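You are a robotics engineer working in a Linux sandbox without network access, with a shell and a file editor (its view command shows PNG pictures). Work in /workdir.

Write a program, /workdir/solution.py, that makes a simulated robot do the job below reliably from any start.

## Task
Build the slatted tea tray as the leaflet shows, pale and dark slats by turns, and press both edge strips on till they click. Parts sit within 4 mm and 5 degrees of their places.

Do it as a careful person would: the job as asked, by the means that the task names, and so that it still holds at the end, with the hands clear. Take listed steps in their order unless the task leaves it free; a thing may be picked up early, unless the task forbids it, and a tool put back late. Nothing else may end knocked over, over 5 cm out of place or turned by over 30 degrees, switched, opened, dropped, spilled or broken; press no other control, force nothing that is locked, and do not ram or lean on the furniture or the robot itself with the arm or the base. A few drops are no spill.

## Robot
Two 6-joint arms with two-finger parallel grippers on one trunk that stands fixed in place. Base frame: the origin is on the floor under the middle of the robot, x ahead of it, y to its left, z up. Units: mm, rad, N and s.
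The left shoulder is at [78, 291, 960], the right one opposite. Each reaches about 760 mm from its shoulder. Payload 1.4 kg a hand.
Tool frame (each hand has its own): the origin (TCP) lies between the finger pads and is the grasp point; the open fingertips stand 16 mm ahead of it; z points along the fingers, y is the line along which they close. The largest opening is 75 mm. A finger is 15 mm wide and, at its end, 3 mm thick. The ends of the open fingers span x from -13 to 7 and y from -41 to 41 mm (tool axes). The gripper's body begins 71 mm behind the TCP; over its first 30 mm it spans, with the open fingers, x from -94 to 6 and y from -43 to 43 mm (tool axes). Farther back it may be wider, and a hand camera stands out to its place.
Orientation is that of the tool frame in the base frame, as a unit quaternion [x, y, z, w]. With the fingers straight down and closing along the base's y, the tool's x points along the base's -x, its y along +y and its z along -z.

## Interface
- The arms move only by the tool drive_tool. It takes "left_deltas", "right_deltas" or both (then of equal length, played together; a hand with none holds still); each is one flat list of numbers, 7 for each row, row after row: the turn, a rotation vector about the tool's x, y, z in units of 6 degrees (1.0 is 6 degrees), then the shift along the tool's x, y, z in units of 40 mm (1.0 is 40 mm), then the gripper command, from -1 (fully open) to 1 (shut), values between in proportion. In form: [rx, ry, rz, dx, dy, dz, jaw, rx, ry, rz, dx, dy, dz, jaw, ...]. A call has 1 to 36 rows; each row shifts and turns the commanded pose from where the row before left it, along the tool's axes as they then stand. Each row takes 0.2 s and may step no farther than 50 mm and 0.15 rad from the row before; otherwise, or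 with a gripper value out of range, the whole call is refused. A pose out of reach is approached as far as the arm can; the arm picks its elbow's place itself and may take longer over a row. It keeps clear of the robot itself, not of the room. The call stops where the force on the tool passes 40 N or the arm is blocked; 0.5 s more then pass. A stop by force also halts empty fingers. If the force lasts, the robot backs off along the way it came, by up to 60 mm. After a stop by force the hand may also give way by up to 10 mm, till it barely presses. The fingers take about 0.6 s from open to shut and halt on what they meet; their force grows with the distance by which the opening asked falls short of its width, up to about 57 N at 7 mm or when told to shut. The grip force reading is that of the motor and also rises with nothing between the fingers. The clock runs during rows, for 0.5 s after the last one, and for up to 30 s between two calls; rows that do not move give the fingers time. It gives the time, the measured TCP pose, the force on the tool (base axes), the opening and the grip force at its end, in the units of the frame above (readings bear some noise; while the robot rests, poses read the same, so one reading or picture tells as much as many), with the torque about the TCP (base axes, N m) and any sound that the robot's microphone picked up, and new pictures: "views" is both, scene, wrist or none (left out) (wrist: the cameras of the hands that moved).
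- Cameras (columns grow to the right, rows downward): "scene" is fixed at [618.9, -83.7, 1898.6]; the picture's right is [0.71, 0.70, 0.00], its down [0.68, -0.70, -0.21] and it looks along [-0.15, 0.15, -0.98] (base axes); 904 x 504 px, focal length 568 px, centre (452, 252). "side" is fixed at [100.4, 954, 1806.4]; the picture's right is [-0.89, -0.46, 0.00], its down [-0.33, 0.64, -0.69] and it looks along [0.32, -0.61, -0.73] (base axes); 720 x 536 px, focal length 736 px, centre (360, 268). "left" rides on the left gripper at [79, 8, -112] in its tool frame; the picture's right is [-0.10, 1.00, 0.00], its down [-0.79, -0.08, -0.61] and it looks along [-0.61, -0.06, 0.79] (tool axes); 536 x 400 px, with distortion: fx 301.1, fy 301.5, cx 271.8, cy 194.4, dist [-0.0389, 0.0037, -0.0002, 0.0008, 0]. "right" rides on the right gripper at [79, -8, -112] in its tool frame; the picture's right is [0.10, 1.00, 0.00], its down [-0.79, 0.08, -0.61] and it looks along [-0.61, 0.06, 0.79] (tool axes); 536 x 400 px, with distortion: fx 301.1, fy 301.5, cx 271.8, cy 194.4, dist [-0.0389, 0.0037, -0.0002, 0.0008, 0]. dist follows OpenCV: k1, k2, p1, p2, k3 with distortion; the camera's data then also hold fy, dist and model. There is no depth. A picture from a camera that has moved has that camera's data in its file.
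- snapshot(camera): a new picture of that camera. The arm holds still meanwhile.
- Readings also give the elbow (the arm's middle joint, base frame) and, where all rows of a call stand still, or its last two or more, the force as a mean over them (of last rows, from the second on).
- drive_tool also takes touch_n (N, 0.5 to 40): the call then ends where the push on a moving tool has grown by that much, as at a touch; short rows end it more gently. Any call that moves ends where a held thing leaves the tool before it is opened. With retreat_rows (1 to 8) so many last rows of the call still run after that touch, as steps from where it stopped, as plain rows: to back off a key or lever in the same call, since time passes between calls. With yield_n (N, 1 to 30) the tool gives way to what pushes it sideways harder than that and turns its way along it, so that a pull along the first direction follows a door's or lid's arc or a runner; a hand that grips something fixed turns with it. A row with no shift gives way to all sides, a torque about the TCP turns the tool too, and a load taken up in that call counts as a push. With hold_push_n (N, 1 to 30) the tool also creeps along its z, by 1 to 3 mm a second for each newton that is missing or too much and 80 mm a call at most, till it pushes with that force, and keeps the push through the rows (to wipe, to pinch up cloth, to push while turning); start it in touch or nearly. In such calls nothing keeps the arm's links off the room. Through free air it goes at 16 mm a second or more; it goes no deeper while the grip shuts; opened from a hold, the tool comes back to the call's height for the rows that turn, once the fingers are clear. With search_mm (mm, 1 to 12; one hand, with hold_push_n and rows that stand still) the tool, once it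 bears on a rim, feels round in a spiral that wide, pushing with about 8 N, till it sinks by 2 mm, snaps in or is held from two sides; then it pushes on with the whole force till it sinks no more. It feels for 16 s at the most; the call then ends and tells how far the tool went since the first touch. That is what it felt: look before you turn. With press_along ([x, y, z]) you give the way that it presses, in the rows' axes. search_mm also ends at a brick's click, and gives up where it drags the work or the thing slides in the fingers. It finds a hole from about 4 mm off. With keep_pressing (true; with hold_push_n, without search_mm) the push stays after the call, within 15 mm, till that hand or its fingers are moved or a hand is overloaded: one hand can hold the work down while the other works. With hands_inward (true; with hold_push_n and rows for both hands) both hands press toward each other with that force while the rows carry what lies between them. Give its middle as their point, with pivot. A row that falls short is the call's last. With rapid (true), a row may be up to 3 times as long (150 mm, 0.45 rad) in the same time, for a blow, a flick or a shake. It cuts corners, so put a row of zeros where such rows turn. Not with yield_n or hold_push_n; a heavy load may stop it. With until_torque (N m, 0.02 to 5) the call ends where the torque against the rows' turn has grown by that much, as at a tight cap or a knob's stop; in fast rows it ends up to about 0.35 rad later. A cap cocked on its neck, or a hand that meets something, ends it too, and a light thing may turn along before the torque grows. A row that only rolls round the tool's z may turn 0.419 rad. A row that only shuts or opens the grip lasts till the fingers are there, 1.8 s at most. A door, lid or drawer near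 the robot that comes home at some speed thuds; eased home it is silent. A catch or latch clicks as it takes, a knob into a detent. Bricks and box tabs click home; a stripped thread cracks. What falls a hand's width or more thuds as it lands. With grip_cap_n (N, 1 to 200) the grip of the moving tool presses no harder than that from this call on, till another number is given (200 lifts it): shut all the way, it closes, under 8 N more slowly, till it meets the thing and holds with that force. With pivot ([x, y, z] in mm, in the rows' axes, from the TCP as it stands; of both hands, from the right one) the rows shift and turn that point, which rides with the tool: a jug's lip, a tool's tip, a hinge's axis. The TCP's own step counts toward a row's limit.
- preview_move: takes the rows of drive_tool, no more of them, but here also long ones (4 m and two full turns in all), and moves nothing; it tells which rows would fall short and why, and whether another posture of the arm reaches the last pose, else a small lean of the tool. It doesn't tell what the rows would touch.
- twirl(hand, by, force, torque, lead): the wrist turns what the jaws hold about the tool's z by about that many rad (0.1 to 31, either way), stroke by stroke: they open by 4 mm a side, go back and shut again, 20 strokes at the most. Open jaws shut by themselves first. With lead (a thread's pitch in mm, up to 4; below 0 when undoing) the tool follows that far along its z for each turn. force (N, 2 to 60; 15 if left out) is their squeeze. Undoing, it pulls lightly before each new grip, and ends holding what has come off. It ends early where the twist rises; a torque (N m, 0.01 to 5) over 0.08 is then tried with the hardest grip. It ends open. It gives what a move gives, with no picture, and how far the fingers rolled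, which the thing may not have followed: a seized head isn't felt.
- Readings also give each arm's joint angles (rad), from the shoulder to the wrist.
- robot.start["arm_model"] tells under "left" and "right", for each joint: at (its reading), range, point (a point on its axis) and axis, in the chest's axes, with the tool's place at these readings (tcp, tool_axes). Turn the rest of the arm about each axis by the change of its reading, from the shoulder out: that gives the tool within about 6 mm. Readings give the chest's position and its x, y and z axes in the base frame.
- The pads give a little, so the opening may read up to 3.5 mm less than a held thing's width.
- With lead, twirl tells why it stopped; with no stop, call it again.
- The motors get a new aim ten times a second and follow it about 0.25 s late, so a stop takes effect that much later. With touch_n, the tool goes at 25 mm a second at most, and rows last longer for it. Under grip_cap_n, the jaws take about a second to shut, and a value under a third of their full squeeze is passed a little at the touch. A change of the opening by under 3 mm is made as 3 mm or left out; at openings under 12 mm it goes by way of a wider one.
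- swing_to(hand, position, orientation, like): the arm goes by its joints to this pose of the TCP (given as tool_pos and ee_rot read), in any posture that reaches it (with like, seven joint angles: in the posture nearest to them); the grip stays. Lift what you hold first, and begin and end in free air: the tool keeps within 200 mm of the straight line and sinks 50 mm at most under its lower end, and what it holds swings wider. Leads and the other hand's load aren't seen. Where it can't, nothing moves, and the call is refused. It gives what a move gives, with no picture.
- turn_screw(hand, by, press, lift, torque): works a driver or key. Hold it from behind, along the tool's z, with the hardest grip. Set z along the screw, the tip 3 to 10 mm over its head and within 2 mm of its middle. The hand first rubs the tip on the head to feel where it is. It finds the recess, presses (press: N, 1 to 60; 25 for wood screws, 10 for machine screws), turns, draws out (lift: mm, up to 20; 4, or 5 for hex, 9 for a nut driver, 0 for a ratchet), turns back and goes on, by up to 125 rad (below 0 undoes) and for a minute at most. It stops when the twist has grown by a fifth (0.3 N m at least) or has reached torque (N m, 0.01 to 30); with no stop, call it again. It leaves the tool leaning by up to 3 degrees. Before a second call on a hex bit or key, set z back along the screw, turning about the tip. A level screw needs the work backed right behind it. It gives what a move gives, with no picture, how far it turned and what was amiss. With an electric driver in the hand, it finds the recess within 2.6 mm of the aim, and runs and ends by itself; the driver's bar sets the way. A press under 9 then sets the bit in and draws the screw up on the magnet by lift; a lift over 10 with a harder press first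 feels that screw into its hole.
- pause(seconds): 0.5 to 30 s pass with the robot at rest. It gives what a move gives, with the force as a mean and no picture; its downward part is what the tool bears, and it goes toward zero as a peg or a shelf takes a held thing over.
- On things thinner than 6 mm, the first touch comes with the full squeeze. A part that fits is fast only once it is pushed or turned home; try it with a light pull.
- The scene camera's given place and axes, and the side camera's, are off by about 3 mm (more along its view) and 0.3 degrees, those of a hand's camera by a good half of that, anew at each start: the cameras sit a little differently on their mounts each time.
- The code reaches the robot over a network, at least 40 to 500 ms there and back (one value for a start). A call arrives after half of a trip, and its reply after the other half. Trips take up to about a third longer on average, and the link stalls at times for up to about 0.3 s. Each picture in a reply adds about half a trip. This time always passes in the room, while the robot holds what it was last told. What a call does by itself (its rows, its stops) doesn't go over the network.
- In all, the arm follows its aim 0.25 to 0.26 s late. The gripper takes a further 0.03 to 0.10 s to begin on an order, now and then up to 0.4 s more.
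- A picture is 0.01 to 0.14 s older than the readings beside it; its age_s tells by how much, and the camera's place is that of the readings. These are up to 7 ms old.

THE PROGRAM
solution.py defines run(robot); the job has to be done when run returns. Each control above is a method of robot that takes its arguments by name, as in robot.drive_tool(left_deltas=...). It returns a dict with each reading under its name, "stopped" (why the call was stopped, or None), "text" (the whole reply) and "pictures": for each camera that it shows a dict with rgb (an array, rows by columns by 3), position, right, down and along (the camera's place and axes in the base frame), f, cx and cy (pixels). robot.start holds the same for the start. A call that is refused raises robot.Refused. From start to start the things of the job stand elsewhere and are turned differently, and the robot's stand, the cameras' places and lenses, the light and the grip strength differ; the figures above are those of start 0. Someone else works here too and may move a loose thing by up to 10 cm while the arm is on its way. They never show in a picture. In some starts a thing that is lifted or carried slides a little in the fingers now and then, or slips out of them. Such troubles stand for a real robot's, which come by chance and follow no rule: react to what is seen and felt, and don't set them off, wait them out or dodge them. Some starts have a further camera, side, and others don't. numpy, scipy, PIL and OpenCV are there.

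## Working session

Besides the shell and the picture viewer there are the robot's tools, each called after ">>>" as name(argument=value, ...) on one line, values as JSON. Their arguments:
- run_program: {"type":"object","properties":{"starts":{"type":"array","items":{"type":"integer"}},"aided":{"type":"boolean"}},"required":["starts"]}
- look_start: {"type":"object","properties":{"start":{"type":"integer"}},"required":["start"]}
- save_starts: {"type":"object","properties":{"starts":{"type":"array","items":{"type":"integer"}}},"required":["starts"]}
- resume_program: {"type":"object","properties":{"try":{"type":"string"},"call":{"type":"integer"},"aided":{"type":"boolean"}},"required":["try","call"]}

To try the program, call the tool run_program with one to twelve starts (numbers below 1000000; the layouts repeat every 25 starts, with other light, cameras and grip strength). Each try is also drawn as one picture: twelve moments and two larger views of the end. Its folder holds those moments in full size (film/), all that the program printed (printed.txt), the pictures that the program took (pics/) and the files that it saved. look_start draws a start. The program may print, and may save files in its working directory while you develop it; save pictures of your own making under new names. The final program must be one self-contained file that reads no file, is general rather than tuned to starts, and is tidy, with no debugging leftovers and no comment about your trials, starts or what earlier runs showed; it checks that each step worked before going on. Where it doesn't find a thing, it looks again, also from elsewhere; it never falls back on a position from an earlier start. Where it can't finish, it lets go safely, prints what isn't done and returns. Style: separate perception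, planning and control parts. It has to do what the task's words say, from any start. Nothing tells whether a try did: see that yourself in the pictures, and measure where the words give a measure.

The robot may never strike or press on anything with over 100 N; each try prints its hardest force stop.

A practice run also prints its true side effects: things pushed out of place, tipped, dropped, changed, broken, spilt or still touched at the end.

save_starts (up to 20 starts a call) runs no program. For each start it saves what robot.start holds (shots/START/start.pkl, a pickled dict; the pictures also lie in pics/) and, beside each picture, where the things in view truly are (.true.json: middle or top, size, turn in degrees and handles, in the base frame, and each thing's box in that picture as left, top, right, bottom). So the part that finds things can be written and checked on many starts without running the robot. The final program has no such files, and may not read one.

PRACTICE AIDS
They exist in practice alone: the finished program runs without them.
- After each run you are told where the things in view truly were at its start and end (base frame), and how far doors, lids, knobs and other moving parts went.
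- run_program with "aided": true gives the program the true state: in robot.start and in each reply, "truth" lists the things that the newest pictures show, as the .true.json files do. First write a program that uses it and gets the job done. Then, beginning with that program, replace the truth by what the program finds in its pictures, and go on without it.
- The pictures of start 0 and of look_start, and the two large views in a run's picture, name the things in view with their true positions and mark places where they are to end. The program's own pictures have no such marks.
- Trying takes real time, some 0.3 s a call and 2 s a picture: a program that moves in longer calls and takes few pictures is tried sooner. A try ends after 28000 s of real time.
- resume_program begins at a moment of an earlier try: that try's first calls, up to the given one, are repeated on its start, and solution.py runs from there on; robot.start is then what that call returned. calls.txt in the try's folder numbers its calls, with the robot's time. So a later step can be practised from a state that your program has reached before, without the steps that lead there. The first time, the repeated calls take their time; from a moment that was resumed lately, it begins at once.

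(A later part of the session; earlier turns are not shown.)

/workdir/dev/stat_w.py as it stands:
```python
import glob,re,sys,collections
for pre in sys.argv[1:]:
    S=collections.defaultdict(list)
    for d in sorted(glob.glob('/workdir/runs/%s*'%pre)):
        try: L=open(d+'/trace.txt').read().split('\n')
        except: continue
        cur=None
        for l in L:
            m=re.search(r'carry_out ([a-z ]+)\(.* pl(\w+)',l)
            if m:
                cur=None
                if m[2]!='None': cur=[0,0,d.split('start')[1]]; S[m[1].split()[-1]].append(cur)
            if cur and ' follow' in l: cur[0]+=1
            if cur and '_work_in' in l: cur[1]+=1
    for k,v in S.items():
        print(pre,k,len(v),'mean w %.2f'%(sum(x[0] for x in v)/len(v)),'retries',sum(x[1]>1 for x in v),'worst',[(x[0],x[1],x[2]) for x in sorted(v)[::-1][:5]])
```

>>> run_program(starts=[155,142,172,176,177,178,179,180,181,182])

```text
start 155: the program ran to its end; ended at 1058 s after 625 calls; force stops 0; side effects: none; picture: runs/055_start155/film.png
truly, at the start (base frame, mm): tea tray frame middle [578.0, 133.0, 775.0], turned -91.0 degrees; drip pan middle [495.0, 497.0, 751.0], turned -4.0 degrees; notched bearer middle [541.0, 377.0, 750.0], turned 3.0 degrees; notched bearer middle [493.0, 337.0, 750.0], turned -1.0 degrees; pale slat middle [352.0, -155.0, 746.0], turned -94.0 degrees; dark slat middle [555.0, -150.0, 746.0], turned -92.0 degrees; pale slat middle [408.0, -135.0, 746.0], turned -94.0 degrees; dark slat middle [604.0, -156.0, 746.0], turned -89.0 degrees; pale slat middle [452.0, -137.0, 746.0], turned -91.0 degrees; dark slat middle [768.0, -133.0, 746.0], turned 100.0 degrees; pale slat middle [507.0, -143.0, 746.0], turned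 -86.0 degrees; edge strip middle [343.0, 157.0, 746.0], turned -90.0 degrees; edge strip middle [423.0, 156.0, 746.0], turned -90.0 degrees
truly, at the end (base frame, mm): tea tray frame middle [430.0, 129.0, 775.0], turned -91.0 degrees; drip pan middle [432.0, 128.0, 763.0], turned -91.0 degrees; notched bearer middle [471.0, 129.0, 786.0], turned -91.0 degrees; notched bearer middle [391.0, 129.0, 786.0], turned -91.0 degrees; pale slat middle [430.0, 18.0, 794.0], turned 180.0 degrees; dark slat middle [429.0, 55.0, 794.0], turned -180.0 degrees; pale slat middle [429.0, 166.0, 794.0], turned 0.0 degrees; dark slat middle [429.0, 129.0, 794.0], turned 180.0 degrees; pale slat middle [432.0, 240.0, 794.0], turned 0.0 degrees; dark slat middle [430.0, 203.0, 794.0], turned 179.0 degrees; pale slat middle [431.0, 92.0, 794.0], turned -180.0 degrees; edge strip middle [506.0, 129.0, 807.0], turned -91.0 degrees; edge strip middle [354.0, 130.0, 807.0], turned -91.0 degrees; short upright middle [457.0, 630.0, 790.0], turned -90.0 degrees; short upright middle [457.0, 690.0, 790.0], turned -90.0 degrees; short upright middle [457.0, 750.0, 790.0], turned -90.0 degrees
The tray is built.
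END cpu 100 wall 977 12 seated 2 clicked

start 142: the program ran to its end; ended at 1141 s after 634 calls; force stops 0; side effects: none; picture: runs/055_start142/film.png
truly, at the start (base frame, mm): tea tray frame middle [569.0, -87.0, 775.0], turned -93.0 degrees; drip pan middle [487.0, 303.0, 751.0], turned 1.0 degrees; notched bearer middle [461.0, 187.0, 750.0], turned -3.0 degrees; notched bearer middle [529.0, 136.0, 750.0], turned 2.0 degrees; pale slat middle [348.0, -353.0, 746.0], turned -88.0 degrees; dark slat middle [580.0, -343.0, 746.0], turned -97.0 degrees; pale slat middle [404.0, -346.0, 746.0], turned -86.0 degrees; dark slat middle [637.0, -331.0, 746.0], turned 88.0 degrees; pale slat middle [457.0, -334.0, 746.0], turned -90.0 degrees; dark slat middle [782.0, -374.0, 746.0], turned 21.0 degrees; pale slat middle [499.0, -336.0, 746.0], turned -88.0 degrees; edge strip middle [348.0, -77.0, 746.0], turned -88.0 degrees; edge strip middle [420.0, -50.0, 746.0], turned -83.0 degrees
truly, at the end (base frame, mm): tea tray frame middle [432.0, -49.0, 775.0], turned -90.0 degrees; drip pan middle [433.0, -50.0, 763.0], turned -90.0 degrees; notched bearer middle [392.0, -50.0, 786.0], turned -90.0 degrees; notched bearer middle [472.0, -49.0, 786.0], turned -90.0 degrees; pale slat middle [430.0, -13.0, 794.0], turned 0.0 degrees; dark slat middle [430.0, 24.0, 794.0], turned -180.0 degrees; pale slat middle [430.0, -160.0, 794.0], turned 0.0 degrees; dark slat middle [430.0, -49.0, 794.0], turned -180.0 degrees; pale slat middle [430.0, -87.0, 794.0], turned 0.0 degrees; dark slat middle [430.0, -123.0, 794.0], turned 0.0 degrees; pale slat middle [430.0, 61.0, 794.0], turned 0.0 degrees; edge strip middle [356.0, -49.0,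 807.0], turned -90.0 degrees; edge strip middle [508.0, -49.0, 807.0], turned -90.0 degrees; short upright middle [457.0, 550.0, 790.0], turned -90.0 degrees; short upright middle [457.0, 490.0, 790.0], turned -90.0 degrees; short shelf board middle [367.0, 695.0, 746.0], turned -90.0 degrees
Setback: the edge strip is not where it was
The tray is built.
END cpu 103 wall 1020 12 seated 2 clicked

start 172: the program ran to its end; ended at 1063 s after 656 calls; force stops 0; side effects: none; picture: runs/055_start172/film.png
truly, at the start (base frame, mm): tea tray frame middle [572.0, 61.0, 775.0], turned -90.0 degrees; drip pan middle [462.0, 394.0, 751.0], turned 5.0 degrees; notched bearer middle [521.0, 287.0, 750.0], turned -1.0 degrees; notched bearer middle [529.0, 242.0, 750.0], turned 2.0 degrees; pale slat middle [333.0, -220.0, 746.0], turned -97.0 degrees; dark slat middle [554.0, -219.0, 746.0], turned -88.0 degrees; pale slat middle [397.0, -255.0, 746.0], turned -84.0 degrees; dark slat middle [645.0, -155.0, 746.0], turned 140.0 degrees; pale slat middle [454.0, -230.0, 746.0], turned -93.0 degrees; dark slat middle [795.0, -273.0, 746.0], turned 83.0 degrees; pale slat middle [500.0, -255.0, 746.0], turned 87.0 degrees; edge strip middle [337.0, 33.0, 746.0], turned -94.0 degrees; edge strip middle [421.0, 17.0, 746.0], turned -101.0 degrees
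truly, at the end (base frame, mm): tea tray frame middle [422.0, 52.0, 775.0], turned -90.0 degrees; drip pan middle [421.0, 51.0, 763.0], turned -90.0 degrees; notched bearer middle [381.0, 51.0, 786.0], turned -90.0 degrees; notched bearer middle [461.0, 52.0, 786.0], turned -90.0 degrees; pale slat middle [421.0, -59.0, 794.0], turned -180.0 degrees; dark slat middle [421.0, -22.0, 794.0], turned 0.0 degrees; pale slat middle [421.0, 14.0, 794.0], turned 0.0 degrees; dark slat middle [420.0, 51.0, 794.0], turned -180.0 degrees; pale slat middle [420.0, 163.0, 794.0], turned 180.0 degrees; dark slat middle [420.0, 126.0, 794.0], turned 0.0 degrees; pale slat middle [420.0, 88.0, 794.0], turned 0.0 degrees; edge strip middle [498.0, 52.0, 807.0], turned -90.0 degrees; edge strip middle [346.0, 52.0, 807.0], turned -90.0 degrees; short upright middle [457.0, 530.0, 790.0], turned -90.0 degrees; short upright middle [457.0, 590.0, 790.0], turned -90.0 degrees; short upright middle [457.0, 650.0, 790.0], turned -90.0 degrees
The tray is built.
END cpu 115 wall 999 12 seated 2 clicked

start 176: the program ran to its end; ended at 998 s after 564 calls; force stops 0; side effects: none; picture: runs/055_start176/film.png
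truly, at the start (base frame, mm): tea tray frame middle [568.0, 3.0, 775.0], turned -93.0 degrees; drip pan middle [516.0, 352.0, 751.0], turned 2.0 degrees; notched bearer middle [523.0, 226.0, 750.0], turned -4.0 degrees; notched bearer middle [499.0, 182.0, 750.0], turned -1.0 degrees; pale slat middle [346.0, -309.0, 746.0], turned 74.0 degrees; dark slat middle [572.0, -237.0, 746.0], turned -87.0 degrees; pale slat middle [407.0, -288.0, 746.0], turned -89.0 degrees; dark slat middle [645.0, -276.0, 746.0], turned -91.0 degrees; pale slat middle [455.0, -342.0, 746.0], turned 84.0 degrees; dark slat middle [763.0, -256.0, 746.0], turned 98.0 degrees; pale slat middle [512.0, -244.0, 746.0], turned -98.0 degrees; edge strip middle [353.0, -8.0, 746.0], turned -95.0 degrees; edge strip middle [417.0, -2.0, 746.0], turned -89.0 degrees; short upright middle [457.0, 480.0, 790.0], turned -90.0 degrees; short upright middle [457.0, 540.0, 790.0], turned -90.0 degrees; short upright middle [457.0, 600.0, 790.0], turned -90.0 degrees
truly, at the end (base frame, mm): tea tray frame middle [425.0, -4.0, 775.0], turned -90.0 degrees; drip pan middle [427.0, -4.0, 763.0], turned -90.0 degrees; notched bearer middle [386.0, -4.0, 786.0], turned -90.0 degrees; notched bearer middle [465.0, -4.0, 786.0], turned -90.0 degrees; pale slat middle [424.0, -41.0, 794.0], turned 0.0 degrees; dark slat middle [423.0, 70.0, 794.0], turned 180.0 degrees; pale slat middle [424.0, 32.0, 794.0], turned 0.0 degrees; dark slat middle [424.0, -79.0, 794.0], turned 0.0 degrees; pale slat middle [424.0, -115.0, 794.0], turned 0.0 degrees; dark slat middle [424.0, -5.0, 794.0], turned 180.0 degrees; pale slat middle [423.0, 107.0, 794.0], turned -180.0 degrees; edge strip middle [501.0, -4.0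, 807.0], turned -90.0 degrees; edge strip middle [349.0, -4.0, 807.0], turned -90.0 degrees; short upright middle [457.0, 540.0, 790.0], turned -90.0 degrees; short upright middle [457.0, 480.0, 790.0], turned -90.0 degrees; short upright middle [457.0, 600.0, 790.0], turned -90.0 degrees
The tray is built.
END cpu 94 wall 917 12 seated 2 clicked

start 177: the program ran to its end; ended at 1287 s after 639 calls; force stops 0; side effects: none; picture: runs/055_start177/film.png
truly, at the start (base frame, mm): tea tray frame middle [573.0, 84.0, 775.0], turned -91.0 degrees; drip pan middle [450.0, 453.0, 751.0], turned -3.0 degrees; notched bearer middle [480.0, 325.0, 750.0], turned 2.0 degrees; notched bearer middle [516.0, 283.0, 750.0], turned -1.0 degrees; pale slat middle [349.0, -180.0, 746.0], turned -77.0 degrees; dark slat middle [551.0, -177.0, 746.0], turned -92.0 degrees; pale slat middle [407.0, -188.0, 746.0], turned -89.0 degrees; dark slat middle [601.0, -172.0, 746.0], turned -97.0 degrees; pale slat middle [458.0, -255.0, 746.0], turned 83.0 degrees; dark slat middle [759.0, -190.0, 746.0], turned 59.0 degrees; pale slat middle [507.0, -180.0, 746.0], turned -91.0 degrees; edge strip middle [333.0, 128.0, 746.0], turned 91.0 degrees; edge strip middle [430.0, 57.0, 746.0], turned -95.0 degrees; short upright middle [457.0, 580.0, 790.0], turned -90.0 degrees
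truly, at the end (base frame, mm): tea tray frame middle [426.0, 78.0, 775.0], turned -90.0 degrees; drip pan middle [425.0, 78.0, 763.0], turned -90.0 degrees; notched bearer middle [466.0, 78.0, 786.0], turned -90.0 degrees; notched bearer middle [386.0, 77.0, 786.0], turned -90.0 degrees; pale slat middle [425.0, 41.0, 794.0], turned 0.0 degrees; dark slat middle [425.0, 4.0, 794.0], turned -180.0 degrees; pale slat middle [425.0, -33.0, 794.0], turned -180.0 degrees; dark slat middle [424.0, 77.0, 794.0], turned -179.0 degrees; pale slat middle [426.0, 114.0, 794.0], turned 0.0 degrees; dark slat middle [424.0, 152.0, 794.0], turned 0.0 degrees; pale slat middle [424.0, 188.0, 794.0], turned -180.0 degrees; edge strip middle [350.0, 78.0, 807.0], turned 90.0 degrees; edge strip middle [502.0, 79.0, 807.0], turned -90.0 degrees; short upright middle [457.0, 580.0, 790.0], turned -90.0 degrees; short upright middle [457.0, 640.0, 790.0], turned -90.0 degrees; short upright middle [457.0, 700.0, 790.0], turned -90.0 degrees
The tray is built.
END cpu 115 wall 1181 12 seated 2 clicked

start 178: the program ran to its end; ended at 1042 s after 597 calls; force stops 0; side effects: none; picture: runs/055_start178/film.png
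truly, at the start (base frame, mm): tea tray frame middle [585.0, 88.0, 775.0], turned -83.0 degrees; drip pan middle [473.0, 448.0, 751.0], turned 5.0 degrees; notched bearer middle [528.0, 334.0, 750.0], turned 1.0 degrees; notched bearer middle [515.0, 292.0, 750.0], turned 1.0 degrees; pale slat middle [346.0, -136.0, 746.0], turned -87.0 degrees; dark slat middle [550.0, -176.0, 746.0], turned -92.0 degrees; pale slat middle [394.0, -209.0, 746.0], turned -87.0 degrees; dark slat middle [600.0, -166.0, 746.0], turned -89.0 degrees; pale slat middle [456.0, -182.0, 746.0], turned -93.0 degrees; dark slat middle [732.0, -159.0, 746.0], turned 70.0 degrees; pale slat middle [507.0, -180.0, 746.0], turned -91.0 degrees; edge strip middle [334.0, 115.0, 746.0], turned -89.0 degrees; edge strip middle [434.0, 106.0, 746.0], turned -94.0 degrees
truly, at the end (base frame, mm): tea tray frame middle [425.0, 87.0, 775.0], turned -89.0 degrees; drip pan middle [425.0, 87.0, 763.0], turned -89.0 degrees; notched bearer middle [465.0, 88.0, 786.0], turned -89.0 degrees; notched bearer middle [385.0, 86.0, 786.0], turned -89.0 degrees; pale slat middle [423.0, 198.0, 794.0], turned 1.0 degrees; dark slat middle [425.0, 12.0, 794.0], turned -179.0 degrees; pale slat middle [424.0, 50.0, 794.0], turned -179.0 degrees; dark slat middle [423.0, 87.0, 794.0], turned -179.0 degrees; pale slat middle [425.0, -24.0, 794.0], turned -179.0 degrees; dark slat middle [422.0, 161.0, 794.0], turned 1.0 degrees; pale slat middle [423.0, 123.0, 794.0], turned -179.0 degrees; edge strip middle [349.0, 86.0, 807.0], turned -89.0 degrees; edge strip middle [501.0, 89.0, 807.0], turned -89.0 degrees; short upright middle [457.0, 580.0, 790.0], turned -90.0 degrees; short upright middle [457.0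, 640.0, 790.0], turned -90.0 degrees; short upright middle [457.0, 700.0, 790.0], turned -90.0 degrees
Setback: the pale slat is not where it was
The tray is built.
END cpu 100 wall 1019 12 seated 2 clicked

start 179: the program ran to its end; ended at 1233 s after 647 calls; force stops 0; side effects: none; picture: runs/055_start179/film.png
truly, at the start (base frame, mm): tea tray frame middle [573.0, 137.0, 775.0], turned 75.0 degrees; drip pan middle [490.0, 491.0, 751.0], turned 2.0 degrees; notched bearer middle [565.0, 376.0, 750.0], turned 0.0 degrees; notched bearer middle [524.0, 341.0, 750.0], turned 2.0 degrees; pale slat middle [358.0, -173.0, 746.0], turned -90.0 degrees; dark slat middle [556.0, -122.0, 746.0], turned -92.0 degrees; pale slat middle [401.0, -132.0, 746.0], turned -88.0 degrees; dark slat middle [633.0, -118.0, 746.0], turned -85.0 degrees; pale slat middle [459.0, -158.0, 746.0], turned -87.0 degrees; dark slat middle [774.0, -153.0, 746.0], turned 32.0 degrees; pale slat middle [506.0, -126.0, 746.0], turned -89.0 degrees; edge strip middle [344.0, 104.0, 746.0], turned -94.0 degrees; edge strip middle [405.0, 157.0, 746.0], turned -89.0 degrees
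truly, at the end (base frame, mm): tea tray frame middle [428.0, 123.0, 775.0], turned 90.0 degrees; drip pan middle [428.0, 123.0, 763.0], turned -90.0 degrees; notched bearer middle [468.0, 123.0, 786.0], turned -90.0 degrees; notched bearer middle [388.0, 123.0, 786.0], turned -90.0 degrees; pale slat middle [427.0, 11.0, 794.0], turned 180.0 degrees; dark slat middle [427.0, 49.0, 794.0], turned 180.0 degrees; pale slat middle [427.0, 86.0, 794.0], turned 0.0 degrees; dark slat middle [427.0, 123.0, 794.0], turned -180.0 degrees; pale slat middle [428.0, 159.0, 794.0], turned 0.0 degrees; dark slat middle [427.0, 196.0, 794.0], turned 0.0 degrees; pale slat middle [427.0, 233.0, 794.0], turned -180.0 degrees; edge strip middle [352.0, 123.0, 807.0], turned -90.0 degrees; edge strip middle [504.0, 123.0, 807.0], turned -90.0 degrees; short upright middle [457.0, 630.0, 790.0], turned -90.0 degrees; short upright middle [457.0, 690.0, 790.0], turned -90.0 degrees; short upright middle [457.0, 750.0, 790.0], turned -90.0 degrees
Setback: the edge strip is not where it was
The tray is built.
END cpu 116 wall 1078 12 seated 2 clicked

start 180: the program ran to its end; ended at 1080 s after 607 calls; force stops 0; side effects: none; picture: runs/055_start180/film.png
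truly, at the start (base frame, mm): tea tray frame middle [578.0, 133.0, 775.0], turned -91.0 degrees; drip pan middle [495.0, 497.0, 751.0], turned -4.0 degrees; notched bearer middle [541.0, 377.0, 750.0], turned 3.0 degrees; notched bearer middle [493.0, 337.0, 750.0], turned -1.0 degrees; pale slat middle [352.0, -155.0, 746.0], turned -94.0 degrees; dark slat middle [555.0, -150.0, 746.0], turned -92.0 degrees; pale slat middle [408.0, -135.0, 746.0], turned -94.0 degrees; dark slat middle [604.0, -156.0, 746.0], turned -89.0 degrees; pale slat middle [452.0, -137.0, 746.0], turned -91.0 degrees; dark slat middle [768.0, -133.0, 746.0], turned 100.0 degrees; pale slat middle [507.0, -143.0, 746.0], turned -86.0 degrees; edge strip middle [343.0, 157.0, 746.0], turned -90.0 degrees; edge strip middle [423.0, 156.0, 746.0], turned -90.0 degrees
truly, at the end (base frame, mm): tea tray frame middle [426.0, 126.0, 775.0], turned -90.0 degrees; drip pan middle [428.0, 126.0, 763.0], turned -90.0 degrees; notched bearer middle [466.0, 126.0, 786.0], turned -90.0 degrees; notched bearer middle [386.0, 126.0, 786.0], turned -90.0 degrees; pale slat middle [425.0, 15.0, 794.0], turned 180.0 degrees; dark slat middle [426.0, 52.0, 794.0], turned 180.0 degrees; pale slat middle [427.0, 89.0, 794.0], turned -180.0 degrees; dark slat middle [427.0, 126.0, 794.0], turned -180.0 degrees; pale slat middle [426.0, 163.0, 794.0], turned -1.0 degrees; dark slat middle [425.0, 200.0, 794.0], turned 180.0 degrees; pale slat middle [426.0, 237.0, 794.0], turned 179.0 degrees; edge strip middle [502.0, 126.0, 807.0], turned -90.0 degrees; edge strip middle [350.0, 126.0, 807.0], turned -90.0 degrees; short upright middle [457.0, 630.0, 790.0], turned -90.0 degrees; short upright middle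 [457.0, 690.0, 790.0], turned -90.0 degrees; tall upright middle [553.0, 630.0, 826.0], turned -90.0 degrees
The tray is built.
END cpu 104 wall 1026 12 seated 2 clicked

start 181: the program ran to its end; ended at 1052 s after 665 calls; force stops 0; side effects: none; picture: runs/055_start181/film.png
truly, at the start (base frame, mm): tea tray frame middle [581.0, 38.0, 775.0], turned -92.0 degrees; drip pan middle [461.0, 378.0, 751.0], turned 0.0 degrees; notched bearer middle [472.0, 275.0, 750.0], turned -4.0 degrees; notched bearer middle [520.0, 220.0, 750.0], turned 0.0 degrees; pale slat middle [333.0, -234.0, 746.0], turned -87.0 degrees; dark slat middle [557.0, -234.0, 746.0], turned -90.0 degrees; pale slat middle [412.0, -209.0, 746.0], turned -86.0 degrees; dark slat middle [623.0, -245.0, 746.0], turned -86.0 degrees; pale slat middle [457.0, -234.0, 746.0], turned -90.0 degrees; dark slat middle [765.0, -230.0, 746.0], turned 128.0 degrees; pale slat middle [503.0, -233.0, 746.0], turned -90.0 degrees; edge strip middle [333.0, 40.0, 746.0], turned -89.0 degrees; edge strip middle [420.0, 40.0, 746.0], turned -88.0 degrees
truly, at the end (base frame, mm): tea tray frame middle [424.0, 36.0, 775.0], turned -90.0 degrees; drip pan middle [422.0, 36.0, 763.0], turned -90.0 degrees; notched bearer middle [464.0, 35.0, 786.0], turned -90.0 degrees; notched bearer middle [383.0, 35.0, 786.0], turned -90.0 degrees; pale slat middle [423.0, 146.0, 794.0], turned 0.0 degrees; dark slat middle [422.0, 35.0, 794.0], turned 0.0 degrees; pale slat middle [423.0, 73.0, 794.0], turned 180.0 degrees; dark slat middle [423.0, -38.0, 794.0], turned 0.0 degrees; pale slat middle [423.0, -75.0, 794.0], turned 180.0 degrees; dark slat middle [424.0, 109.0,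 794.0], turned -180.0 degrees; pale slat middle [423.0, -2.0, 794.0], turned 180.0 degrees; edge strip middle [500.0, 36.0, 807.0], turned -90.0 degrees; edge strip middle [348.0, 36.0, 807.0], turned -90.0 degrees; short upright middle [457.0, 530.0, 790.0], turned -90.0 degrees; short upright middle [457.0, 590.0, 790.0], turned -90.0 degrees; short upright middle [457.0, 650.0, 790.0], turned -90.0 degrees
Setback: the dark slat is not where it was
The tray is built.
END cpu 112 wall 991 12 seated 2 clicked

start 182: the program ran to its end; ended at 1364 s after 686 calls; force stops 0; side effects: none; picture: runs/055_start182/film.png
truly, at the start (base frame, mm): tea tray frame middle [550.0, -53.0, 775.0], turned -89.0 degrees; drip pan middle [481.0, 280.0, 751.0], turned 4.0 degrees; notched bearer middle [518.0, 169.0, 750.0], turned 1.0 degrees; notched bearer middle [468.0, 130.0, 750.0], turned 0.0 degrees; pale slat middle [363.0, -339.0, 746.0], turned -89.0 degrees; dark slat middle [559.0, -329.0, 746.0], turned -89.0 degrees; pale slat middle [411.0, -311.0, 746.0], turned -91.0 degrees; dark slat middle [633.0, -323.0, 746.0], turned -95.0 degrees; pale slat middle [459.0, -353.0, 746.0], turned -87.0 degrees; dark slat middle [719.0, -287.0, 746.0], turned 99.0 degrees; pale slat middle [515.0, -353.0, 746.0], turned -89.0 degrees; edge strip middle [349.0, -51.0, 746.0], turned -87.0 degrees; edge strip middle [421.0, -67.0, 746.0], turned -90.0 degrees
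truly, at the end (base frame, mm): tea tray frame middle [422.0, -48.0, 775.0], turned -90.0 degrees; drip pan middle [422.0, -47.0, 763.0], turned -90.0 degrees; notched bearer middle [382.0, -48.0, 786.0], turned -90.0 degrees; notched bearer middle [462.0, -47.0, 786.0], turned -90.0 degrees; pale slat middle [421.0, -10.0, 794.0], turned 0.0 degrees; dark slat middle [421.0, -47.0, 794.0], turned -180.0 degrees; pale slat middle [421.0, -84.0, 794.0], turned 0.0 degrees; dark slat middle [421.0, -121.0, 794.0], turned -180.0 degrees; pale slat middle [420.0, 63.0, 794.0], turned 0.0 degrees; dark slat middle [420.0, 27.0, 794.0], turned -180.0 degrees; pale slat middle [421.0, -158.0, 794.0], turned 0.0 degrees; edge strip middle [346.0, -48.0, 807.0], turned -90.0 degrees; edge strip middle [498.0, -48.0, 807.0], turned -90.0 degrees; short upright middle [457.0, 550.0, 790.0], turned -90.0 degrees; short upright middle [457.0, 490.0, 790.0], turned -90.0 degrees; short shelf board middle [367.0, 695.0, 746.0], turned -90.0 degrees
The tray is built.
END cpu 110 wall 1291 12 seated 2 clicked
```

```bash
cd /workdir; cp -r src /tmp/src_055; python3 dev/stat_w.py 055; for s in 142 178 179 181; do python3 dev/summ.py 055_start$s | grep -A2 '!' | cut -c1-220; done; python3 - <<'E'
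import cv2,json,glob,numpy as np
im=cv2.imread('/workdir/runs/055_start182/pics/'+sorted(__import__('os').listdir('/workdir/runs/055_start182/pics'))[0]) 
fs=sorted(glob.glob('/workdir/runs/055_start182/pics/*.png')); print(len(fs),[f.split('/')[-1] for f in fs[:12]])
E
```

```text
055 pan 10 mean w 0.10 retries 0 worst [(1, 1, '181'), (0, 1, '182'), (0, 1, '180'), (0, 1, '179'), (0, 1, '178')]
055 bearer 20 mean w 0.80 retries 1 worst [(9, 2, '155'), (2, 1, '179'), (1, 1, '182'), (1, 1, '181'), (1, 1, '178')]
055 slat 72 mean w 0.90 retries 6 worst [(6, 2, '172'), (6, 1, '182'), (4, 2, '181'), (3, 2, '180'), (3, 2, '177')]
055 strip 20 mean w 1.40 retries 2 worst [(15, 3, '182'), (3, 1, '182'), (3, 1, '176'), (2, 1, '179'), (1, 2, '172')]
L20 strip(348 -80|-88) left off0 p10 ->(318 -89|-90) plNone | 15s c2 in0 w0 lk7-9  !the edge strip is not where it was
L27 recover | 17s c5 in0 w0 lk 
L35 strip(367 16|-87) right off27 p15 ->(318 -91|90) plNone | 38s c12 in0 w0 lk10-13 
L210 pale slat(390 -204|-87) right off0 p10 ->(423 55 788|1) pl2 | 9s c2 in0 w0 lk42-44  !the pale slat is not where it was
L217 recover | 20s c6 in0 w0 lk 
L226 pale slat(314 -154|99) right off0 p10 ->(422 56 788|1) pl2 | 60s c23 in1 w1 lk45-50 
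L102 strip(365 138|-90) left off0 p15 ->(490 436|0) plNone | 5s c1 in0 w0 lk23-24  !the edge strip is not where it was
L107 recover | 21s c6 in0 w0 lk 
L116 strip(378 112|-89) left off0 p5 ->(490 436|0) plNone | 41s c15 in0 w0 lk25-28 
L471 dark slat(364 -192|-44) left off0 p25 ->(426 109 788|0) pl2 | 20s c3 in0 w0 lk93-95  !the dark slat is not where it was
L479 recover | 14s c5 in0 w0 lk 
L487 dark slat(413 -207|-44) right off0 p25 ->(426 109 788|0) pl2 | 81s c33 in2 w4 lk96-104  SLID [-3 0 -0] [-0 3 0] 1s
223 ['000_left.png', '000_right.png', '000_scene.png', '000_side.png', '006_scene.png', '007_side.png', '010_left.png', '013_left.png', '014_left.png', '017_left.png', '022_right.png', '025_right.png']
```

```bash
cd /workdir; python3 - <<'E'
import cv2,glob,numpy as np
d='/workdir/runs/055_start182/pics/'
ims=[cv2.imread(d+f) for f in ('014_left.png','017_left.png','022_right.png','025_right.png')]
cv2.imwrite('/tmp/leaf.png',cv2.resize(np.vstack([np.hstack(ims[:2]),np.hstack(ims[2:])]),None,fx=1.3,fy=1.3,interpolation=cv2.INTER_CUBIC))
im=cv2.imread('/workdir/runs/055_start182/pics/006_scene.png'); cv2.imwrite('/tmp/leaf2.png',im)
E
ls runs/055_start182/film
```

```text
00_0s.png
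01_55s.png
02_97s.png
03_170s.png
04_239s.png
05_371s.png
06_513s.png
07_747s.png
08_833s.png
09_974s.png
10_1141s.png
11_1364s.png
```

View /tmp/leaf.png

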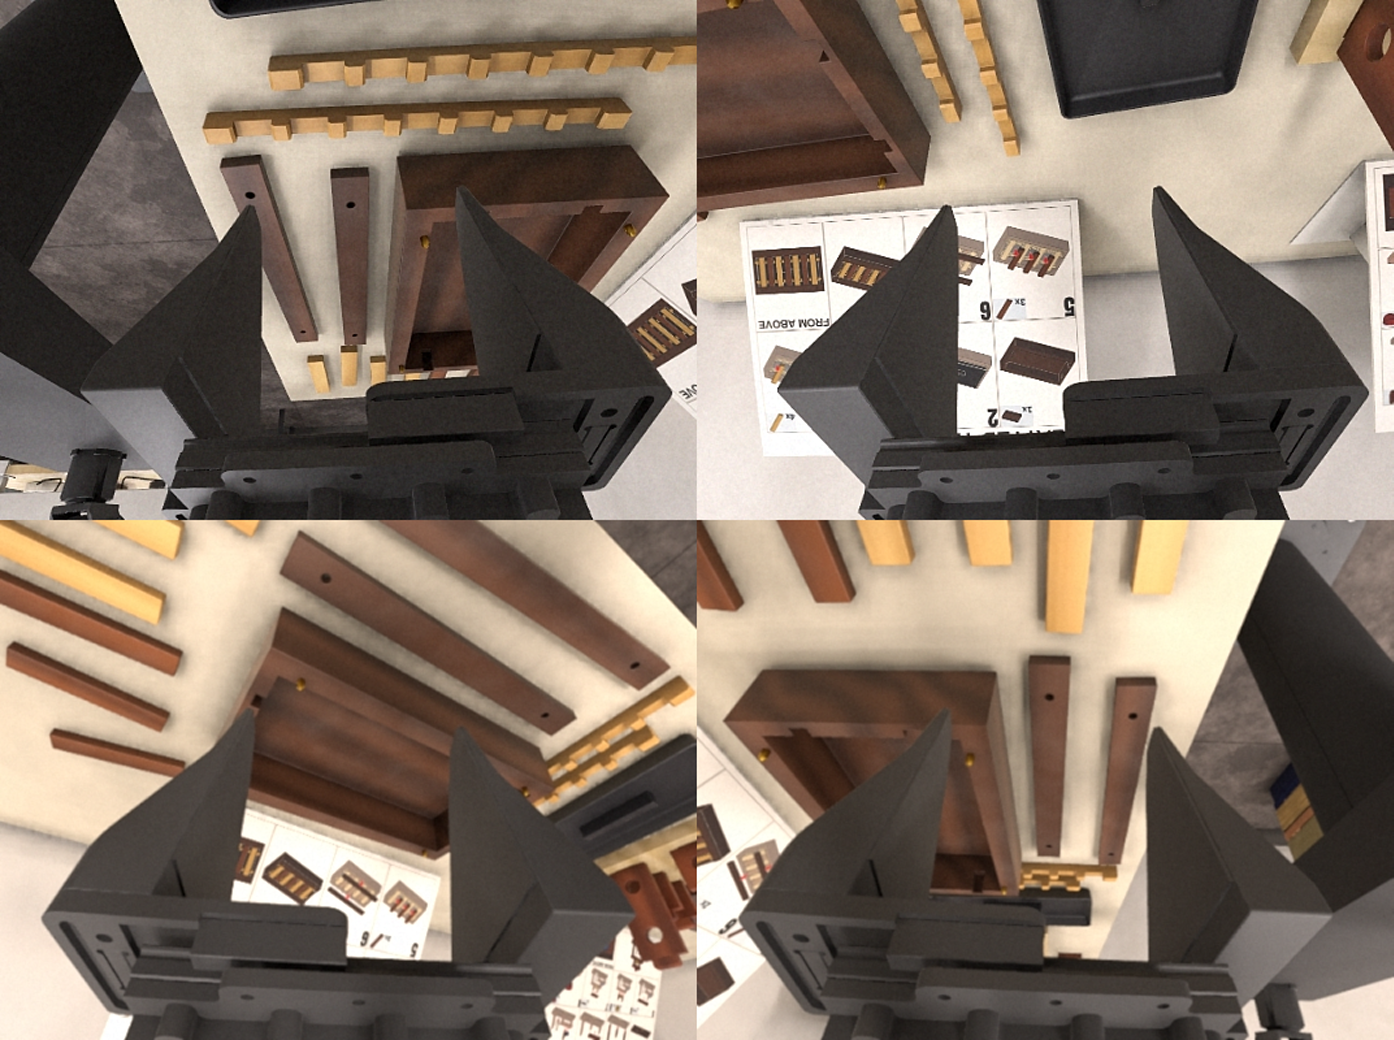

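```bash
cd /workdir; cat dev/noside.py; dev/b dev/noside.py; cat src/a_head.py src/d_survey.py
```

```text
_run2=run
class _NoSide:
    def __init__(s,r):
        s.r=r; s.Refused=r.Refused
        s.start=dict(r.start); s.start['pictures']={k:v for k,v in r.start['pictures'].items() if k!='side'}
    def __getattr__(s,n): return getattr(s.r,n)
def run(robot):
    _run2(_NoSide(robot))
2684 lines
"""Builds the slatted tea tray with two arms.

Parts of this file: geometry, the kit's and the robot's models, perception, planning, control
and the job itself. Lengths are in mm and poses are 4 x 4 matrices in the base frame.
"""
import functools
import itertools
from dataclasses import dataclass

import cv2
import numpy as np
from scipy.spatial import ConvexHull
from scipy.spatial.transform import Rotation

# ======================================================================================
# Geometry
# ======================================================================================

DEG = np.pi / 180
UP = np.array([0.0, 0.0, 1.0])


def rotation(vector):
    return cv2.Rodrigues(np.asarray(vector, float))[0]


def rotation_vector(matrix):
    return Rotation.from_matrix(matrix).as_rotvec()


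def pose(position=(0, 0, 0), axes=None):
    matrix = np.eye(4)
    matrix[:3, 3] = position
    if axes is not None:
        matrix[:3, :3] = axes
    return matrix


def flat_pose(x, y, z, yaw=0.0):
    return pose((x, y, z), rotation((0, 0, yaw)))


def inverse(matrix):
    return pose(-matrix[:3, :3].T @ matrix[:3, 3], matrix[:3, :3].T)


def transform(matrix, points):
    return np.asarray(points) @ matrix[:3, :3].T + matrix[:3, 3]


def step_pose(step):
    """The pose for six numbers: a shift and a rotation vector."""
    return pose(step[:3], rotation(step[3:]))


def step_between(start, end):
    """The shift and rotation vector from one pose to another, in the first one's axes."""
    relative = inverse(start) @ end
    return np.r_[relative[:3, 3], rotation_vector(relative[:3, :3])]


def shifted(matrix, shift):
    return pose(matrix[:3, 3] + shift, matrix[:3, :3])


def blend(start, end, share):
    return start @ step_pose(step_between(start, end) * share)


def yaw_of(matrix):
    return np.arctan2(matrix[1, 0], matrix[0, 0])


def wrap(angle, period=2 * np.pi):
    return (angle + period / 2) % period - period / 2


def unit(vectors):
    return vectors / np.maximum(np.linalg.norm(vectors, axis=-1, keepdims=True), 1e-9)


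def spread(shift, turn_deg):
    """Six standard deviations, from those of the shift and of the turn."""
    return np.r_[np.ones(3) * shift, np.ones(3) * turn_deg * DEG]


class Solid:
    """A convex piece of one material."""

    def __init__(self, corners, material):
        self.corners = np.asarray(corners, float)
        self.material = material
        self.hull = ConvexHull(self.corners)
        self.planes = np.unique(np.round(self.hull.equations, 5) + 0.0, axis=0)

    def depth(self, points):
        """Roughly how far the points lie outside; below zero inside."""
        return (points @ self.planes[:, :3].T + self.planes[:, 3]).max(axis=-1)

    def edges(self):
        """Each edge's two ends and the normals of its two faces."""
        normals = self.hull.equations[:, :3]
        for face, corners in enumerate(self.hull.simplices):
            for k, other in enumerate(self.hull.neighbors[face]):
                if face < other and normals[face] @ normals[other] < 0.999:
                    start, end = self.corners[np.delete(corners, k)]
                    yield start, end, normals[face], normals[other]

    def hit(self, origin, rays):
        """Where rays from one origin enter (inf for a miss), and the normal there."""
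        slope = rays @ self.planes[:, :3].T
        slope[np.abs(slope) < 1e-9] = 1e-9
        reach = -(self.planes[:, :3] @ origin + self.planes[:, 3]) / slope
        entries = np.where(slope < 0, reach, -np.inf)
        face, entry = entries.argmax(axis=1), entries.max(axis=1)
        leave = np.where(slope > 0, reach, np.inf).min(axis=1)
        return np.where((entry < leave) & (entry > 0), entry, np.inf), self.planes[face, :3]


def box(xs, ys, zs, material):
    return Solid(list(itertools.product(xs, ys, zs)), material)


def ring(x, y, z, radius, count):
    angles = (np.arange(count) + 0.5) * 2 * np.pi / count
    return np.c_[x + radius * np.cos(angles), y + radius * np.sin(angles), np.full(count, z)]


class Shape:
    """A union of solids, with points along its edges that can be sought in pictures."""

    def __init__(self, solids, spacing=None):
        self.solids = solids
        corners = np.vstack([solid.corners for solid in solids])
        self.low, self.high = corners.min(axis=0), corners.max(axis=0)
        self.bounds = box(*zip(self.low - 0.1, self.high + 0.1), None)
        self.points = np.zeros((0, 3))
        if spacing:
            self._sample_edges(spacing)

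    def _sample_edges(self, spacing):
        found = []
        for solid in self.solids:
            for start, end, first, second in solid.edges():
                length = np.linalg.norm(end - start)
                if length < 1.0:
                    continue
                count = int(np.ceil(length / spacing))
                along = (end - start) / length
                points = start + np.outer((np.arange(count) + 0.5) / count, end - start)
                bare = np.ones(count, bool)
                for normal, other in ((first, second), (second, first)):
                    probes = points + 0.1 * (normal - unit(other - normal * (other @ normal)))
                    for neighbour in self.solids:
                        if neighbour is not solid and neighbour.material == solid.material:
                            bare &= neighbour.depth(probes) > 0
                found += [np.r_[point, along * length / count, first, second] for point in points[bare]]
        found = np.array(found)
        self.points, self.tangents, self.first_faces, self.second_faces = np.split(found, 4, axis=1)

    def depth(self, points):
        return np.min([solid.depth(points) for solid in self.solids], axis=0)


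# ======================================================================================
# Perception: finding parts, and free room, in a picture of the whole table
# ======================================================================================

CELL = 3.0
GRID = np.stack(np.meshgrid(np.arange(220, 920, CELL), np.arange(-680, 760, CELL), indexing="ij"), axis=-1)


def cells_of(points):
    """Row and column in the table's grid."""
    cells = np.rint((np.asarray(points)[..., :2] - GRID[0, 0]) / CELL).astype(int)
    return tuple(np.moveaxis(np.clip(cells, 0, np.array(GRID.shape[:2]) - 1), -1, 0))


def fill_hull(points):
    mask = np.zeros(GRID.shape[:2], np.uint8)
    corners = np.rint((points[:, 1::-1] - GRID[0, 0, ::-1]) / CELL * 16).astype(np.int32)
    return cv2.fillConvexPoly(mask, cv2.convexHull(corners), 1, shift=4) > 0


def distance_inside(mask):
    """How far each cell lies from the mask's border, in mm."""
    return (cv2.distanceTransform(mask.astype(np.uint8), cv2.DIST_L2, 5) - 0.5) * CELL


def grown(mask, margin):
    return distance_inside(~mask) <= margin


def ramp(values, low, high):
    return np.clip((values - low) / (high - low), 0, 1)


def template(size, yaw, smear):
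    """Averaging kernels for a rectangle's inside, surround and ends. Its height smears it sideways."""
    half = np.ceil((np.hypot(*size[:2]) / 2 + np.linalg.norm(smear) + 20) / CELL)
    cells = np.dstack(np.mgrid[-half:half + 1, -half:half + 1]) * CELL
    beyond = np.array([np.abs((cells + share * smear) @ rotation((0, 0, yaw))[:2, :2]) - size[:2] / 2
                       for share in (-0.5, 0, 0.5)])
    outside = beyond.max(axis=-1).min(axis=0)
    kernels = (ramp(outside, 0.5, -2.5) * ramp(outside, -30, -27), ramp(outside, 1.5, 4.5) * ramp(outside, 11, 8),
               ramp(outside, 4, 7) * ramp(outside, 20, 17) * ramp(beyond[1, ..., 1], 0.5, -2.5))
    return [(kernel / kernel.sum()).astype(np.float32) for kernel in kernels]


class TopView:
    """A picture laid out on the table's grid and sorted into materials.

    Given the bodies on the table, it takes the table's colour from between them, as a close view needs.
    """

    LEAST_SCORE = 0.6

    def __init__(self, view, bodies=()):
        self.view = view
        cells = np.dstack([GRID, np.full(GRID.shape[:2], TABLE_Z)])
        self.open = view.cast(cells.reshape(-1, 3), [])[0].reshape(GRID.shape[:2]) > 0.98
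        sample = np.all(np.abs(GRID - (520, 30)) < (210, 480), axis=-1)
        if bodies:
            sample = view.ground & ~grown(np.any([self.silhouette(body, 0.0) for body in bodies], axis=0), 4)
        self.table_colour = self._table_colour(sample)
        self.bare = self.materials(0.0)[TABLE] > 0.5

    def _colours(self, height):
        pixels = self.view.project(np.dstack([GRID, np.full(GRID.shape[:2], TABLE_Z + height)]))
        return self.view.colours(pixels) + 4.0, self.view.contains(pixels) & self.open

    def _table_colour(self, sample):
        """The bare table's colour in each cell, as the light falls."""
        colours, seen = self._colours(0.0)
        logs = np.log(colours)
        middle = seen & sample
        if middle.sum() < 150:
            return COLOURS[TABLE]
        usual = np.median(logs[middle & (logs[..., 2] >= np.percentile(logs[middle][:, 2], 45))], axis=0)
        x, y = ((GRID - GRID[middle].mean(axis=0)) / 400).transpose(2, 0, 1)
        terms, light = np.stack([np.ones_like(x), x, y, y * y], axis=-1), 0.0
        for tolerance in (0.25, 0.15, 0.12):
            miss = logs - usual - light
            alike = middle & (np.maximum(np.abs(miss[..., 1]), 2.5 * np.abs(miss[..., 0] - miss[..., 2])) < tolerance)
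            known = terms[alike]
            light = terms @ np.linalg.solve(known.T @ known + 5 * np.eye(4), known.T @ (logs[alike] - usual))
        return np.exp(usual + np.clip(light, -0.5, 0.5))

    def materials(self, height):
        """For each material, how much each cell looks like it at this height over the table."""
        colours, seen = self._colours(height)
        red, light, blue = np.log(colours / self.table_colour).astype(np.float32).transpose(2, 0, 1)
        redder, yellower = cv2.medianBlur(red - light, 3), cv2.medianBlur(light - blue, 3)
        dim = seen * ramp(light, -0.25, -0.45)
        brown = dim * ramp(redder, 0.04, 0.1) * ramp(redder - yellower, 0.0, 0.07)
        return {TABLE: seen * ramp(light, -0.6, -0.45) * ramp(np.abs(yellower - 0.02), 0.085, 0.055)
                * ramp(redder, 0.09, 0.05),
                PALE: seen * ramp(yellower, 0.08, 0.18) * ramp(yellower - redder, -0.03, 0.04),
                DARK: brown * ramp(redder, 0.14, 0.24), WALNUT: brown,
                BLACK: dim * ramp(yellower, 0.0, -0.05) * ramp(redder, 0.06, 0.02)}

    def silhouette(self, body, height):
        """The cells that a body covers in the picture."""
        origin = self.view.node.pose[:3, 3]
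        corners = [solid.corners for solid in body.shape.solids if solid.material != BRASS]
        rays = transform(body.pose, np.vstack(corners)) - origin
        return fill_hull(origin + rays * ((TABLE_Z + height - origin[2]) / np.minimum(rays[:, 2:], -1.0)))

    def shows_gone(self, body):
        """Whether there is bare table where the body should show."""
        return distance_inside(self.silhouette(body, 0.0) & self.bare).max() > 7

    def lengthwise_miss(self, body, material, others):
        """How far along its length a lying body's colour lies from where the body is thought to be."""
        half, _, height = body.shape.high
        shifts = np.arange(-108, 109, CELL)
        along = np.arange(shifts[0] - half, shifts[-1] + half, CELL)
        line, maps = cells_of(transform(body.pose, np.outer(along, (1, 0, 0)))), self.materials(height)
        hidden = np.any([grown(self.silhouette(other, height), 4) for other in others] + [~self.view.ground], axis=0)
        end_faces = self.silhouette(body, height)[line] & (np.abs(along) > half)
        gains = (maps[material] - 2 * maps[TABLE])[line] * ~(hidden[line] | end_faces)
        scores = (np.abs(along - shifts[:, None]) < half) @ gains - 0.3 * np.abs(shifts) / CELL
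        return shifts[scores.argmax()]

    def table_top(self):
        """The cells within the table's outline."""
        core = distance_inside(self.bare) > 8
        _, labels, stats, _ = cv2.connectedComponentsWithStats(core.astype(np.uint8))
        pieces = np.flatnonzero(stats[1:, cv2.CC_STAT_AREA] > 0.15 * stats[1:, cv2.CC_STAT_AREA].max()) + 1
        return np.pad(fill_hull(GRID[self.bare & grown(np.isin(labels, pieces), 12)])[1:-1, 1:-1], 1)

    def find(self, kind, count, known, table, materials):
        """The likeliest poses for so many parts of a kind, away from the bodies already known."""
        height = min(kind.size[2], WALL_Z)
        maps = self.materials(height / 2)
        taken = np.zeros(GRID.shape[:2], bool)
        for body in known:
            taken |= self.silhouette(body, height / 2)
        alike = (np.max([maps[material] for material in materials], axis=0) * ~taken).astype(np.float32)
        inside = alike + np.float32(0.4) * taken
        around = (np.maximum(maps[TABLE], 0.7 * taken) * table + 0.7 * ~table * (1 - inside)).astype(np.float32)
        sight = np.array([520, 30, TABLE_Z]) - self.view.node.pose[:3, 3]
        smear = sight[:2] / sight[2] * height * (height > 30)
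        yaws = np.linspace(0, np.pi, int(kind.size[0] / 4), endpoint=False)
        scores = np.array([sum(weight * cv2.filter2D(image, -1, kernel) for weight, image, kernel in
                               zip((1, 1, -0.6), (inside, around, alike * table), template(kind.size, yaw, smear))) - 1
                           for yaw in yaws])
        scores *= distance_inside(table) > 6
        found = []
        while len(found) < count and scores.max() > self.LEAST_SCORE:
            turn, row, column = np.unravel_index(scores.argmax(), scores.shape)
            found.append(flat_pose(*GRID[row, column], TABLE_Z, yaws[turn]))
            scores *= ~grown(fill_hull(transform(found[-1], kind.shape.bounds.corners)), 9)
        return found
```

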